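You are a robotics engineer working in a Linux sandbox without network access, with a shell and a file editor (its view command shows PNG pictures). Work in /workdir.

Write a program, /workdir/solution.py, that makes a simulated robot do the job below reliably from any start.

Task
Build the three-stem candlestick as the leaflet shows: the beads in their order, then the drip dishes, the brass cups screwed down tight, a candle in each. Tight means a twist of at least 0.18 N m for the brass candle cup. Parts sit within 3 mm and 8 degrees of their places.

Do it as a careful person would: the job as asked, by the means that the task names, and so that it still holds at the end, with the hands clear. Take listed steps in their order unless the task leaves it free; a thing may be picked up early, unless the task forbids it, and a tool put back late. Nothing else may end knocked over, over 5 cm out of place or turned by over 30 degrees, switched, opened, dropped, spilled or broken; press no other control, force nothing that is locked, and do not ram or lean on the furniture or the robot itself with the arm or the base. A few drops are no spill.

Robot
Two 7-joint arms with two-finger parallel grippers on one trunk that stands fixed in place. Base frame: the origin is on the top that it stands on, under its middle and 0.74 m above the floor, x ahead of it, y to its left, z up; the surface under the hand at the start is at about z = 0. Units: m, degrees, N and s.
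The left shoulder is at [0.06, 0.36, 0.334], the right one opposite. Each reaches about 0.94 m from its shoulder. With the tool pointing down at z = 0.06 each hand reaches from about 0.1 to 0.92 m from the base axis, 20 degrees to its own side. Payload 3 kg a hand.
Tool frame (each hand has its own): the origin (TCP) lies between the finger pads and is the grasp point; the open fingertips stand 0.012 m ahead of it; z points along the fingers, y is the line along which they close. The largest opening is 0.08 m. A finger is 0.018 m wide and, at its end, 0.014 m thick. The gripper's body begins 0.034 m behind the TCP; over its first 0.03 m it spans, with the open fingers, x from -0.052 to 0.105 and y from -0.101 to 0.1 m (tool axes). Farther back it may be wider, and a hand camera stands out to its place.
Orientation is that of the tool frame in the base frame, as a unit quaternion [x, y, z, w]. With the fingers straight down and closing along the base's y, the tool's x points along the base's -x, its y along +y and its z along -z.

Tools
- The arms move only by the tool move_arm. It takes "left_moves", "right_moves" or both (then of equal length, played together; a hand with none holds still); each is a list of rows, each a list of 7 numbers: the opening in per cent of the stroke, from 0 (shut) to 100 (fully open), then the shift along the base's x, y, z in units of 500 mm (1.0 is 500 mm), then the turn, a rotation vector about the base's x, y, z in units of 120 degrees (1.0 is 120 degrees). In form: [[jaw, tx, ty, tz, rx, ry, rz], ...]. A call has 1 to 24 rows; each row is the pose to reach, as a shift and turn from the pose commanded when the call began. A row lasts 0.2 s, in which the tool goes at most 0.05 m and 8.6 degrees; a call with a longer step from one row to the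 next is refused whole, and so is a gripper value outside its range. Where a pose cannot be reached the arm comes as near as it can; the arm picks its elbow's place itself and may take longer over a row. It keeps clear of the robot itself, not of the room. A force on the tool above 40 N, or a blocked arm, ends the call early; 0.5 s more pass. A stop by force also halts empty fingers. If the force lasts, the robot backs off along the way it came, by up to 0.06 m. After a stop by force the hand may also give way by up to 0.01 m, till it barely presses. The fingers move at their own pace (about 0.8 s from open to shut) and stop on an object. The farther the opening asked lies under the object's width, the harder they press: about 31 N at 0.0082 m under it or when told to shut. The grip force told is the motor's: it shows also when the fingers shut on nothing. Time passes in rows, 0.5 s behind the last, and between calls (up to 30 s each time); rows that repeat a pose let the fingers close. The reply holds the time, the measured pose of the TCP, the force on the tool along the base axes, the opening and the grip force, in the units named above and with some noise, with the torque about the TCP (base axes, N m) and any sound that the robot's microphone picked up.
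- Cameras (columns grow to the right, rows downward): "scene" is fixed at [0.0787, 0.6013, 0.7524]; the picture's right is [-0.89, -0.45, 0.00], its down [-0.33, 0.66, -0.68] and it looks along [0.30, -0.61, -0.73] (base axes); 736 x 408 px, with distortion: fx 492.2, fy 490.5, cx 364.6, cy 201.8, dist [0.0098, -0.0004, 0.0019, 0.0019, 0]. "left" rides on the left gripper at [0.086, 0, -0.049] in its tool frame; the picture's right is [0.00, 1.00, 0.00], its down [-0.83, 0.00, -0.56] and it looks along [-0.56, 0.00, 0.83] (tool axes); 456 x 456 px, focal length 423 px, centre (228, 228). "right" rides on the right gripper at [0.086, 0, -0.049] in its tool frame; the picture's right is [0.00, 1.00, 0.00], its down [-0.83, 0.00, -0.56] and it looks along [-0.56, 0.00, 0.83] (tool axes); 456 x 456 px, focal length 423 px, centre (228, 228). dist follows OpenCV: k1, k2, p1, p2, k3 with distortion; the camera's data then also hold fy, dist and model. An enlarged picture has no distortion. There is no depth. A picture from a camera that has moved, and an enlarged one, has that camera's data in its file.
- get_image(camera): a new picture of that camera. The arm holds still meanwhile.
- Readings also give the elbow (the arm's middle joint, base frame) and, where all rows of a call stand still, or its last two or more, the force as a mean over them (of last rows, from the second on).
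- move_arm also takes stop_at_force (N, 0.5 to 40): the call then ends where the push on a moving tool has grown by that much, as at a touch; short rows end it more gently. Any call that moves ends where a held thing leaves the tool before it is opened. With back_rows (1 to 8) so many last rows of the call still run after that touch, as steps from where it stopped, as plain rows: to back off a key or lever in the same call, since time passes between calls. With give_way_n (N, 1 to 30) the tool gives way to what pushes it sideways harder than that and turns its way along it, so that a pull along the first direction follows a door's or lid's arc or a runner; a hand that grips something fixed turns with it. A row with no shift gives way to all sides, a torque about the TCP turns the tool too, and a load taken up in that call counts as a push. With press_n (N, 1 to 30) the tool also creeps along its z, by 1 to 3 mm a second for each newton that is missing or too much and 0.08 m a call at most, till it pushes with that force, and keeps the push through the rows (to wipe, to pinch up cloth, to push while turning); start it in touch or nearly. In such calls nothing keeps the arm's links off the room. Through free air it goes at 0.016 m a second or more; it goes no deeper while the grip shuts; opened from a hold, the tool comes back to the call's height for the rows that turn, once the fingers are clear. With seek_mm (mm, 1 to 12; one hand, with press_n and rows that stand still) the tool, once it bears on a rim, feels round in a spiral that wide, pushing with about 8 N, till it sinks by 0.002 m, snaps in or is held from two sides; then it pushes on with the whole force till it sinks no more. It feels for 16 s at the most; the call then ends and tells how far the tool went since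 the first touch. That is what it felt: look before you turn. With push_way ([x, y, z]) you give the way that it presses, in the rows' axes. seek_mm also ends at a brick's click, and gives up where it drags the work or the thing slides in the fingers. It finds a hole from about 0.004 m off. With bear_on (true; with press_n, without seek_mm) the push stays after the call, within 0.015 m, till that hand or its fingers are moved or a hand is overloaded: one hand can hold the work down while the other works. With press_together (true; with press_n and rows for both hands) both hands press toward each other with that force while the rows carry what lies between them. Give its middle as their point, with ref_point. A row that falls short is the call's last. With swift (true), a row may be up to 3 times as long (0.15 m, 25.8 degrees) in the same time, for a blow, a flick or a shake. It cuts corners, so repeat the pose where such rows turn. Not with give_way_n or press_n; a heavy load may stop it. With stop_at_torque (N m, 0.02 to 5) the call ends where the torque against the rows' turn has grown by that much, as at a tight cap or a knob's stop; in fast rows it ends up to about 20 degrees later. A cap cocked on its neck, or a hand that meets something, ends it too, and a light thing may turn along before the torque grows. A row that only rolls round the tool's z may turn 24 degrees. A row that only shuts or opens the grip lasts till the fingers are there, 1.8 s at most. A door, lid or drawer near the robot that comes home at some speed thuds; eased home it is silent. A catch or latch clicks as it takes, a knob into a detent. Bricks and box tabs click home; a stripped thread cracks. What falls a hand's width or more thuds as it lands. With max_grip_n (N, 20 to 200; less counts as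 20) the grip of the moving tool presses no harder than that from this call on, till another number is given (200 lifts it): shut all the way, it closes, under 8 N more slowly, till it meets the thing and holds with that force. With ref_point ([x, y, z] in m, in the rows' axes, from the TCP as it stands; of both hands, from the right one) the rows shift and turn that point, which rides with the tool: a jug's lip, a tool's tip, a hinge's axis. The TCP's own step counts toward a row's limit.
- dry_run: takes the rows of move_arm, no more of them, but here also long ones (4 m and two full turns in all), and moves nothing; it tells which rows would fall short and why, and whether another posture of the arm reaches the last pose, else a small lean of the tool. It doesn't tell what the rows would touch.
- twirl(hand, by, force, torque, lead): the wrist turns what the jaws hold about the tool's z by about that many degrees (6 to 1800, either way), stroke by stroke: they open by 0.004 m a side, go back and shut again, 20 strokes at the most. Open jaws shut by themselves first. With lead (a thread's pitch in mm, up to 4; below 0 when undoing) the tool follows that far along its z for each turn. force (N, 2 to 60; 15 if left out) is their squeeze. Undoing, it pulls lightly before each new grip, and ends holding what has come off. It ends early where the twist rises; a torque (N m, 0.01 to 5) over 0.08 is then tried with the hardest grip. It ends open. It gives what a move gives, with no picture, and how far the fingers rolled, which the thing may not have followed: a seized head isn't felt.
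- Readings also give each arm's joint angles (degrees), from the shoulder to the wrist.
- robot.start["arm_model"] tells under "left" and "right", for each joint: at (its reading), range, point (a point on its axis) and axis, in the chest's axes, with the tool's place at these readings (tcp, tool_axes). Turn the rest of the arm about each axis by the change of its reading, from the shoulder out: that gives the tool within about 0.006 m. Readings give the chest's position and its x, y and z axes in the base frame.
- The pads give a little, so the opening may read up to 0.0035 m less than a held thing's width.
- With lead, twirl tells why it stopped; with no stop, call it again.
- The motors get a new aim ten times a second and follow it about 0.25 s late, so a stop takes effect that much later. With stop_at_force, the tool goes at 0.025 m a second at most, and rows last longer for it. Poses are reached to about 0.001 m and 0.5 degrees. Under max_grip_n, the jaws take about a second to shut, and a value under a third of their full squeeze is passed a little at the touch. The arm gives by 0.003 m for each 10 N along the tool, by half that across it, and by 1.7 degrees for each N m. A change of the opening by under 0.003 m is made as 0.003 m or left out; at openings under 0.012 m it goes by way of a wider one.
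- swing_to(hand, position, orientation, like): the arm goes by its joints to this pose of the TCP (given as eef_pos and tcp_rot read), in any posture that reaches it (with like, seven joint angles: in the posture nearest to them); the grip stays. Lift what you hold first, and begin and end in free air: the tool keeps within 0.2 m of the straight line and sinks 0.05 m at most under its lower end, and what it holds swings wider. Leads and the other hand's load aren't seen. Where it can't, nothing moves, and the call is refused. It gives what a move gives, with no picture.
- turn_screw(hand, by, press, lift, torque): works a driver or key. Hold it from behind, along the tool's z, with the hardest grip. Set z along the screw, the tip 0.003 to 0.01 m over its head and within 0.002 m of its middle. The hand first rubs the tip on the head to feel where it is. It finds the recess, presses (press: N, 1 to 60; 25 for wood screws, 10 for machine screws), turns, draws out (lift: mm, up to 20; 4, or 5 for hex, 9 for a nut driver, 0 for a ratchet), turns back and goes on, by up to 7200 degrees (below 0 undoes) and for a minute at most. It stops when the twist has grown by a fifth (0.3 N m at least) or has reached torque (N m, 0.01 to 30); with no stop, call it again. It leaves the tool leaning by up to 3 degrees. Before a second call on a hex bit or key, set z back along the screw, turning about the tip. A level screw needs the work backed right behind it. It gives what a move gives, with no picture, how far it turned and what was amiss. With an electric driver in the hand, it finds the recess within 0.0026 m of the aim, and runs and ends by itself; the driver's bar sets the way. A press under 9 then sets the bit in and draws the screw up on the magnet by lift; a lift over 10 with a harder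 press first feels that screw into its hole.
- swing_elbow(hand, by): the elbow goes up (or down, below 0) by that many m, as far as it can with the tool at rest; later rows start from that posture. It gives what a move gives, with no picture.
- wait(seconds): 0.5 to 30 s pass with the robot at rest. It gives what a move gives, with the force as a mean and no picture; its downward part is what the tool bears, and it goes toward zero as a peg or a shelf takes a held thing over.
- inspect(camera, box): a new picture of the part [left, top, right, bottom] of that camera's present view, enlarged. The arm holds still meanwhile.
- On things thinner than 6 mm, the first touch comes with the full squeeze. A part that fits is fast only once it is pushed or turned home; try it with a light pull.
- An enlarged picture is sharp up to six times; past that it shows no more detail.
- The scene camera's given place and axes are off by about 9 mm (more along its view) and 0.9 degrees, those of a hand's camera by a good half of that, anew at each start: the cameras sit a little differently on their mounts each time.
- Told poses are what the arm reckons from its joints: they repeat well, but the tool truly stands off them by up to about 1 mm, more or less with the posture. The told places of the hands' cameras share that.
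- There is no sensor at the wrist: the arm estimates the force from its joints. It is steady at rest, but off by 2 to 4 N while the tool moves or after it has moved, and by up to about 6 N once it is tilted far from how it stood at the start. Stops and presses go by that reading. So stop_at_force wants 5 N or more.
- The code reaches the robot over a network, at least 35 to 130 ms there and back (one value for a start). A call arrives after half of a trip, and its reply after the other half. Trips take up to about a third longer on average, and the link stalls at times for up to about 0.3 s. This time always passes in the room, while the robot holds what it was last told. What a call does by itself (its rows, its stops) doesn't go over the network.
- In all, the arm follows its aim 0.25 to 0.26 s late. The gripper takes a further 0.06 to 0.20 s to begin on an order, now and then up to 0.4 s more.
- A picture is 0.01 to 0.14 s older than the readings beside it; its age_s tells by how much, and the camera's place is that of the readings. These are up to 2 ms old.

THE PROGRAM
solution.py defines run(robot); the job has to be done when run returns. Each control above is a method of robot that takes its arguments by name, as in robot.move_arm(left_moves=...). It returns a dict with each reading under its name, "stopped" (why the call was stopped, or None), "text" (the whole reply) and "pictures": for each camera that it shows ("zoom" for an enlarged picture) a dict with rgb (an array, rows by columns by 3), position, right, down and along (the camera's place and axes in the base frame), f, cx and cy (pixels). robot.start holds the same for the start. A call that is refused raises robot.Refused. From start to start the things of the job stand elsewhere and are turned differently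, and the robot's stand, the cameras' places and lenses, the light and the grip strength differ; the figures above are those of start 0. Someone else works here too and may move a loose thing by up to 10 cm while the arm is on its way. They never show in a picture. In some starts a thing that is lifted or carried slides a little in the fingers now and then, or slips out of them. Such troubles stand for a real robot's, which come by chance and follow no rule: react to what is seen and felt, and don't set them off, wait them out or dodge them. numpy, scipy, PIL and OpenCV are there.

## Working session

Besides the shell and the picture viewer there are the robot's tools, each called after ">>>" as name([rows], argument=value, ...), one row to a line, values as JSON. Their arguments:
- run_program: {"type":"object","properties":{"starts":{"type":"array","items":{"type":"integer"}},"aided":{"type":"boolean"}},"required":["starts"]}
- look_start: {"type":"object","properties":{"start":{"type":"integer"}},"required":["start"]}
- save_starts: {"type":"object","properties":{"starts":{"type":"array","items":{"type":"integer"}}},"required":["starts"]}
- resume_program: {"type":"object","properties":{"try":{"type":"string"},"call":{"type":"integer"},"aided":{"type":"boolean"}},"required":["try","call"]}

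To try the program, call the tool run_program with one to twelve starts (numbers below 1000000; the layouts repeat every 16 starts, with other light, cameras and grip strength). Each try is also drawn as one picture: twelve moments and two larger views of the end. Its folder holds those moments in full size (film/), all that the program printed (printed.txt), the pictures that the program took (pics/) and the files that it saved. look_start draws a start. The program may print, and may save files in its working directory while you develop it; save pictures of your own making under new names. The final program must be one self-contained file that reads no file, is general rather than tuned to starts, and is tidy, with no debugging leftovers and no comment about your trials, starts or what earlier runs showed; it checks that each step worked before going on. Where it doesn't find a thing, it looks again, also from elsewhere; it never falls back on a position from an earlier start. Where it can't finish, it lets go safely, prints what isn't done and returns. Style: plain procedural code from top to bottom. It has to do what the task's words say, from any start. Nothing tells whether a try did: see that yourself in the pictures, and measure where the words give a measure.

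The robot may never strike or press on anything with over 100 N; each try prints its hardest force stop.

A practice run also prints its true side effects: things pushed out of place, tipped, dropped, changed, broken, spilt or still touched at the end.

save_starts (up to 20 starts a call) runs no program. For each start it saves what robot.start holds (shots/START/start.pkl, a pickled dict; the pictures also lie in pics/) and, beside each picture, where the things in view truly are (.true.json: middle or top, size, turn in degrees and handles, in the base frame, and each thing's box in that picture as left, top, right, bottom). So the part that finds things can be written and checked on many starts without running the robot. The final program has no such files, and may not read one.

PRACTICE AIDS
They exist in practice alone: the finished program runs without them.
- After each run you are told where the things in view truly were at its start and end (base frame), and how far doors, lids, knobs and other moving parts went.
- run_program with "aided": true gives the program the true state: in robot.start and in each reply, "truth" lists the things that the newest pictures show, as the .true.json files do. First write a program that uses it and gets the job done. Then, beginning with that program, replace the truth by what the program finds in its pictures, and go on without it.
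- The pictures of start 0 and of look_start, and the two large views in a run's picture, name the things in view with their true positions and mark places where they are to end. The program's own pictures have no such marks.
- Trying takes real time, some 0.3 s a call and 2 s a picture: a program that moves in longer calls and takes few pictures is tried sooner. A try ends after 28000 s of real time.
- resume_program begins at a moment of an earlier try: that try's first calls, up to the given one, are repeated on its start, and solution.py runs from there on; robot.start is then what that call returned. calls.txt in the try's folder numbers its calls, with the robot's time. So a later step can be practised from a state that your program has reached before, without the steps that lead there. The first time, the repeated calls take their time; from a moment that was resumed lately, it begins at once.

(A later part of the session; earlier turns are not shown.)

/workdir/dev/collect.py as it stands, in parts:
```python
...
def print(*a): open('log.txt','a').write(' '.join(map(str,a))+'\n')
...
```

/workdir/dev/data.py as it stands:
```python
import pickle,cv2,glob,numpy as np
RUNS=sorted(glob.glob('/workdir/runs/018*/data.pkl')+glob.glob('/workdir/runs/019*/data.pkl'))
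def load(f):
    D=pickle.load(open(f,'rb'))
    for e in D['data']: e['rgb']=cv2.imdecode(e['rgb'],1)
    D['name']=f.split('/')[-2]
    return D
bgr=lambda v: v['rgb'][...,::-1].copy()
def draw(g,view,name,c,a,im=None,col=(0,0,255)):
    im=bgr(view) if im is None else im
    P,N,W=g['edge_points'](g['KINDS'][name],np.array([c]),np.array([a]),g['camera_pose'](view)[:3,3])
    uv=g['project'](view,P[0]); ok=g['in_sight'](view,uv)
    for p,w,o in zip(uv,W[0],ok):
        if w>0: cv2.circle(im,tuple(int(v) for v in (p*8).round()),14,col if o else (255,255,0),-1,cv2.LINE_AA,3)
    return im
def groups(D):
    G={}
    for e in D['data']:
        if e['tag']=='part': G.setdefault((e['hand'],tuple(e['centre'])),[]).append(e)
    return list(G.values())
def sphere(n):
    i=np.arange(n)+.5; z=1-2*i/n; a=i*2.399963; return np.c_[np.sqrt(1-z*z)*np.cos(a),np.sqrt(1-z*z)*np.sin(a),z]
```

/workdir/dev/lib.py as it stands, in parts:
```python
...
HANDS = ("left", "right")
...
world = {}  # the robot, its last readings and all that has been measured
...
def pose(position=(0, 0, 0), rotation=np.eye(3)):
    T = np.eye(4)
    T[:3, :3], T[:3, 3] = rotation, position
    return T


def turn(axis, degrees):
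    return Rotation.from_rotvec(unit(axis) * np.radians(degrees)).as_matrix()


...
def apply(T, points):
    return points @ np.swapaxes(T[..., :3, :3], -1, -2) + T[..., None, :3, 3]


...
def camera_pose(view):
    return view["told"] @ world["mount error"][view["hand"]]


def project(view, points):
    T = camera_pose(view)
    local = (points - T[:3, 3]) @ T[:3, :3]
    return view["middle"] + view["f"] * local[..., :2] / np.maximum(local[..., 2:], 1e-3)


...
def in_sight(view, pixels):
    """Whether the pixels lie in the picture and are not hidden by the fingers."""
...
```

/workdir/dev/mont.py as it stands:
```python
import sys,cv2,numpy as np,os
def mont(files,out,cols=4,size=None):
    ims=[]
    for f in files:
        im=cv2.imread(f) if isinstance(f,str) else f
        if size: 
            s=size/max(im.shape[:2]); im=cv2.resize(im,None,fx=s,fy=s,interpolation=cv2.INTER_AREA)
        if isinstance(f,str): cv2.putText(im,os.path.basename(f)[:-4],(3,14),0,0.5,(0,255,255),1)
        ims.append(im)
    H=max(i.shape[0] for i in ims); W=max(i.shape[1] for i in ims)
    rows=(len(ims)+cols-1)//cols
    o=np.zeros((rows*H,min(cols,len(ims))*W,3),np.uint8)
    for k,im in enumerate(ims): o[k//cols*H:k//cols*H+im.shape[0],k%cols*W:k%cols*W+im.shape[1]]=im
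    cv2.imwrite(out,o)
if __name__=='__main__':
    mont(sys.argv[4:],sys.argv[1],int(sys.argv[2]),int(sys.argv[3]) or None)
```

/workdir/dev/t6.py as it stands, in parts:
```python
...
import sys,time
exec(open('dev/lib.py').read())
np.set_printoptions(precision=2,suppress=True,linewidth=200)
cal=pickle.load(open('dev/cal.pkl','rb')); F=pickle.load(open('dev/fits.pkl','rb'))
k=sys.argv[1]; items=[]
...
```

View /workdir/view/a.png

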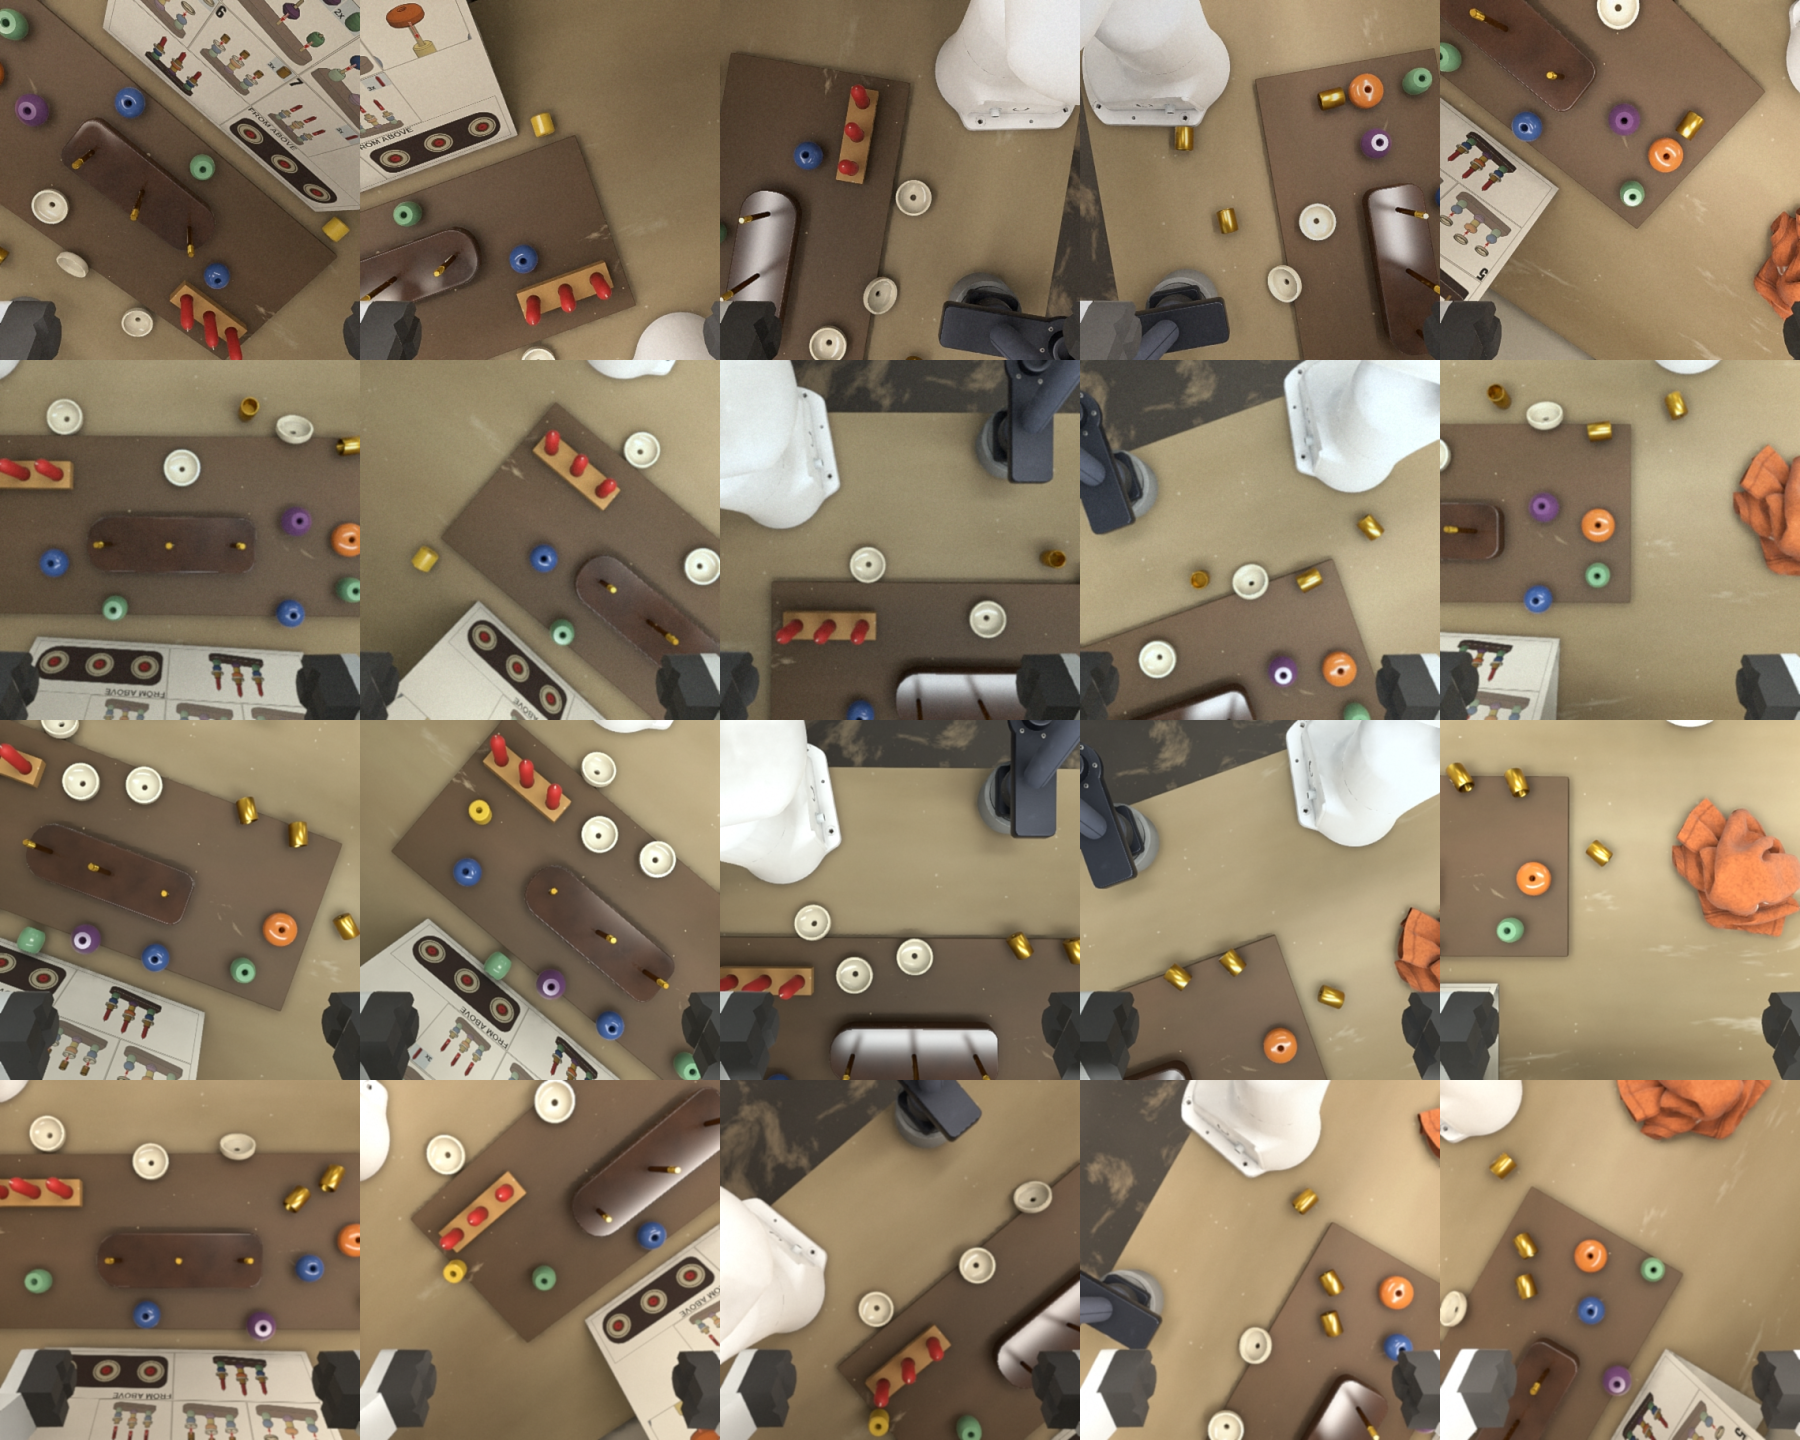

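```bash
cd /workdir && python - <<'E'
import json,glob
seen=set()
for i in range(16):
    for f in sorted(glob.glob(f'shots/{i}/pics/*.true.json')):
        for o in json.load(open(f))['things']:
            if not any(k in o['name'] for k in ('bead','dish','cup','red candle')) and (i,o['name']) not in seen:
                seen.add((i,o['name'])); print(i,o['name'],o['centre'],o['size'],o['yaw'],o['tilt'])
E
ls runs/017_start2; cat runs/017_start2/printed.txt | cut -c1-260 | tail -60
```

```text
calls.txt
film
film.png
pics
printed.txt
solution.py
down: t=12.2 pos=[385.1 177.9  32.4] F=[0.5, 0.6, -0.1] M=[0.06, 0.07, -0.01] w=0.0601 gf=0.1 stopped=None
grip: t=13.9 pos=[385.2 178.1  31.6] F=[0.5, 2.3, -0.8] M=[-0.2, -0.01, -0.01] w=0.0437 gf=22.4 stopped=None
lift: t=15.2 pos=[384.8 177.4  90.7] F=[-0.1, -0.4, 0.3] M=[-0.05, 0.02, 0.13] w=0.0437 gf=22.1 stopped=None
over: t=20.6 pos=[384.2  -0.  183.8] F=[-0.2, 0.9, -0.4] M=[0.02, -0.1, -0.01] w=0.0437 gf=22.3 stopped=None
thread: t=24.4 pos=[384.9   0.4 110.3] F=[-0.9, 1.8, 0.1] M=[-0.12, -0.22, 0.05] w=0.0437 gf=22.0 stopped=None
open: t=25.6 pos=[3.849e+02 3.000e-01 1.104e+02] F=[-0.9, 1.9, 0.8] M=[-0.12, -0.23, 0.05] w=0.0558 gf=0.1 stopped=None
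    [('purple sp', [0.386, 0.0, 0.058], 122.0, 0)]
   swing right [ 15.  -2.  13. 151.   1.  31.  12.] [-12.   2.  18. 163.  -2.  15.   9.] off [ 16.  -0. -16.  -0.   2.   0.  -1.] dt 1.6 expected 1.4 None
down: t=33.5 pos=[ 415.2 -312.3   30.1] F=[1.2, 0.4, -1.1] M=[-0.12, 0.03, 0.08] w=0.0456 gf=0.0 stopped=None
grip: t=35.1 pos=[ 415.2 -312.3   30.2] F=[1.2, 0.4, -1.0] M=[-0.12, 0.01, 0.08] w=0.0293 gf=22.7 stopped=None
lift: t=36.5 pos=[ 414.5 -313.4   89.7] F=[0.0, 0.6, 0.0] M=[-0.04, -0.01, 0.0] w=0.0168 gf=0.0 stopped=stopped in row 3 (right hand): the held thing left the tool; the commanded pose is now the measured one
over: t=40.6 pos=[385.2  -0.7 183.7] F=[-1.1, 2.1, -1.4] M=[-0.14, -0.33, -0.14] w=0.0 gf=16.0 stopped=None
thread: t=42.9 pos=[385.8  -0.8 153. ] F=[1.9, -0.5, 0.6] M=[-0.01, -0.04, 0.06] w=0.0 gf=0.1 stopped=stopped in row 8 (right hand): the force on the tool passed its limit at 40 N (the readings are from after the stop); the commanded pose is now the measured o
open: t=44.2 pos=[385.8  -0.9 153. ] F=[1.9, -0.2, -0.2] M=[-0.01, -0.03, 0.06] w=0.0425 gf=0.1 stopped=None
    []
Traceback (most recent call last):
  File "solution.py", line 531, in run
    pick(h,part,dz,w)
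    ~~~~^^^^^^^^^^^^^
  File "solution.py", line 494, in pick
    _,T,q=best_pose([h],part['centre']+(0,0,dz),range(-180,180,15),[part],w+.016)
    ^^^^^
ValueError: not enough values to unpack (expected 3, got 0)
```

```bash
cd /workdir && cat runs/016_start2/printed.txt | cut -c1-200 | tail -45; for i in 0 13; do python - <<E
import json
d=json.load(open('shots/$i/pics/000_right.true.json')); print([ (k,v) for k,v in d.items() if k!='things'], [o['name'] for o in d['things']])
E
done; cat shots/0/pics/000_left.json | head -c 1500
```

```text
grip: t=195.6 pos=[383.7  89.9 141.2] F=[0.2, 1.6, -2.4] M=[-0.15, -0.14, 0.08] w=0.0277 gf=38.9 stopped=None
2 1.8 [-0.18, -0.2, 0.28] [-1.3, 1.1, 0.6] None None
4 4.0 [-0.17, -0.02, 0.27] [-0.6, 0.8, 0.4] None None
6 5.8 [0.03, -0.1, 0.26] [-1.4, 0.5, -1.1] None None
8 8.0 [0.13, 0.13, 0.2] [-0.2, -1.0, -1.1] None None
10 10.3 [0.15, 0.03, 0.21] [-0.2, 2.3, -1.3] None None
12 11.6 [0.19, -0.18, 0.31] [3.0, 3.9, -2.2] None None
14 13.9 [0.33, -0.47, 0.36] [0.7, 3.6, -3.1] None None
16 16.0 [0.15, -0.31, 0.38] [1.3, 4.7, -3.0] None None
18 17.7 [0.34, -0.16, 0.42] [0.9, 2.8, -3.2] None None
20 20.3 [0.43, 0.04, 0.39] [1.5, 2.0, -0.3] None None
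22 21.9 [0.26, -0.01, 0.54] [2.1, 4.5, -2.1] None None
wait: t=212.7 pos=[384.   89.6 141.6] F=[1.9, 3.6, -1.7] M=[0.65, 0.03, 0.31] w=0.0277 gf=38.9 stopped=None
wait: t=215.3 pos=[384.   89.4 141.6] F=[2.8, 5.7, -3.3] M=[0.53, -0.16, 0.35] w=0.0277 gf=38.7 stopped=None
open: t=217.1 pos=[383.1  89.7 141.4] F=[0.8, 1.7, 1.1] M=[-0.12, -0.09, -0.04] w=0.0449 gf=0.1 stopped=None
Traceback (most recent call last):
  File "solution.py", line 542, in run
    part=find('candle',(.28,-.175)); pick(h,part,.015,.02); slide(h,backed(tool_pose(h),.03))
                                     ~~~~^^^^^^^^^^^^^^^^^
  File "solution.py", line 494, in pick
    _,T,q=best_pose([h],part['centre']+(0,0,dz),range(-180,180,15),[part],w+.016)
    ^^^^^
ValueError: not enough values to unpack (expected 3, got 0)
[('time_s', 0.0)] ['green barrel bead', 'blue round bead', 'drip dish', 'purple spindle bead', 'yellow drum bead', 'orange disc bead', 'drip dish', 'green barrel bead', 'blue round bead', 'drip dish', 'red candle', 'red candle', 'red candle', 'brass candle cup', 'brass candle cup', 'brass candle cup']
[('time_s', 0.0)] ['green barrel bead', 'blue round bead', 'drip dish', 'purple spindle bead', 'yellow drum bead', 'orange disc bead', 'drip dish', 'green barrel bead', 'blue round bead', 'drip dish', 'red candle', 'red candle', 'red candle', 'brass candle cup', 'brass candle cup', 'brass candle cup']
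{"position": [0.3488, 0.3035, 0.3854], "right": [-0.0044, 1.0, -0.001], "down": [0.8286, 0.0043, 0.5599], "along": [0.5599, 0.0018, -0.8286], "f": 422.7, "cx": 228.0, "cy": 228.0, "age_s": 0.033}
```

```bash
cd /workdir && cat > dev/v4.py <<'E'
from data import *
from mont import mont
exec(open('dev/lib.py').read())
cal=pickle.load(open('dev/cal.pkl','rb')); ims=[]
for f in RUNS:
    D=load(f); world['mount error']=cal[D['name']]; b=D['base']
    X,Y=np.meshgrid(np.arange(-.05,.7,.002),np.arange(-.62,.62,.002),indexing='ij'); P=np.dstack([X,Y,0*X+.004]); L=[]
    for v in [e for e in D['data'] if e['tag']=='survey' and e['hand']=='left']:
        uv=project(v,P).astype(np.float32); m=cv2.remap(v['rgb'].astype(np.float32),uv,None,cv2.INTER_LINEAR); m[~in_sight(v,uv)]=np.nan; L.append(m)
    im=np.nan_to_num(np.nanmedian(L,0)).astype(np.uint8)[...,::-1].copy()
    cv2.putText(im,f"{D['name']} {b[:2].round(3)}",(3,14),0,.5,(255,255,255)); ims.append(im)
mont(ims[:6],'view/a.png',3)
E
python dev/v4.py 2>/dev/null
```

```text
(no output)
```

View /workdir/view/a.png

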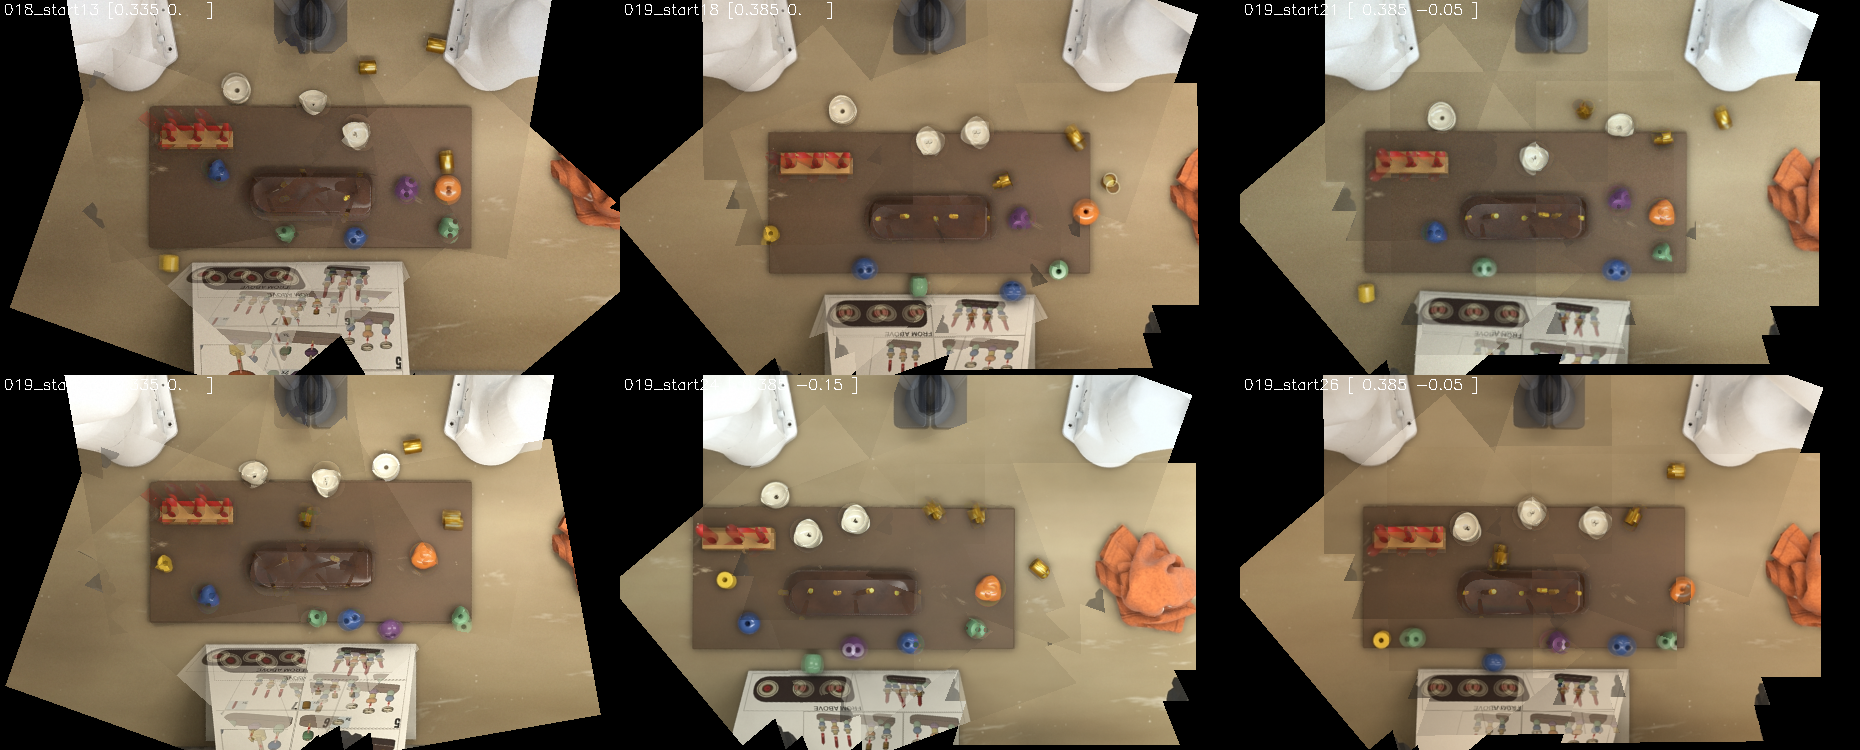

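```bash
cd /workdir && cat > dev/v5.py <<'E'
from data import *
from mont import mont
exec(open('dev/lib.py').read())
cal=pickle.load(open('dev/cal.pkl','rb')); ims=[]
for f in RUNS[:4]:
    D=load(f); world['mount error']=cal[D['name']]; b=D['base']
    for h in HANDS:
        v=[e for e in D['data'] if e['tag']=='survey' and e['hand']==h][0]
        uv=np.dstack(np.meshgrid(np.arange(456.),np.arange(456.))); m=in_sight(v,uv).astype(np.uint8)
        im=bgr(v); cv2.drawContours(im,cv2.findContours(m,cv2.RETR_LIST,cv2.CHAIN_APPROX_NONE)[0],-1,(0,0,255))
        if f==RUNS[1]:
            T=pose((.54,0,0),turn((0,1,0),30)); P=apply(T,np.array([(0,-.21,0),(0,.21,0),(0,.21,.3),(0,-.21,.3)])); cv2.polylines(im,[project(v,P).round().astype(np.int32)],True,(255,0,0))
        ims.append(im)
mont(ims,'view/a.png',4)
import json
s=pickle.load(open('shots/2/start.pkl','rb'))['pictures']; o=[]
for k in ('left','right'):
    p=s[k]; R=np.column_stack([p['right'],p['down'],p['along']]); T=pose((.54,0,0),turn((0,1,0),30)); P=apply(T,np.array([(0,-.21,0),(0,.21,0),(0,.21,.3),(0,-.21,.3)]))
    L=(P-p['position'])@R; im=p['rgb'][...,::-1].copy(); cv2.polylines(im,[(L[:,:2]/L[:,2:]*p['f']+228).round().astype(np.int32)],True,(255,0,0)); o.append(im)
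p=s['scene']; R=np.column_stack([p['right'],p['down'],p['along']]); L=(P-p['position'])@R; im=p['rgb'][...,::-1].copy(); cv2.polylines(im,[(L[:,:2]/L[:,2:]*p['f']+(p['cx'],p['cy'])).round().astype(np.int32)],True,(255,0,0)); o.append(im)
mont(o,'view/b.png',3)
E
python dev/v5.py
```

```text
(no output)
```

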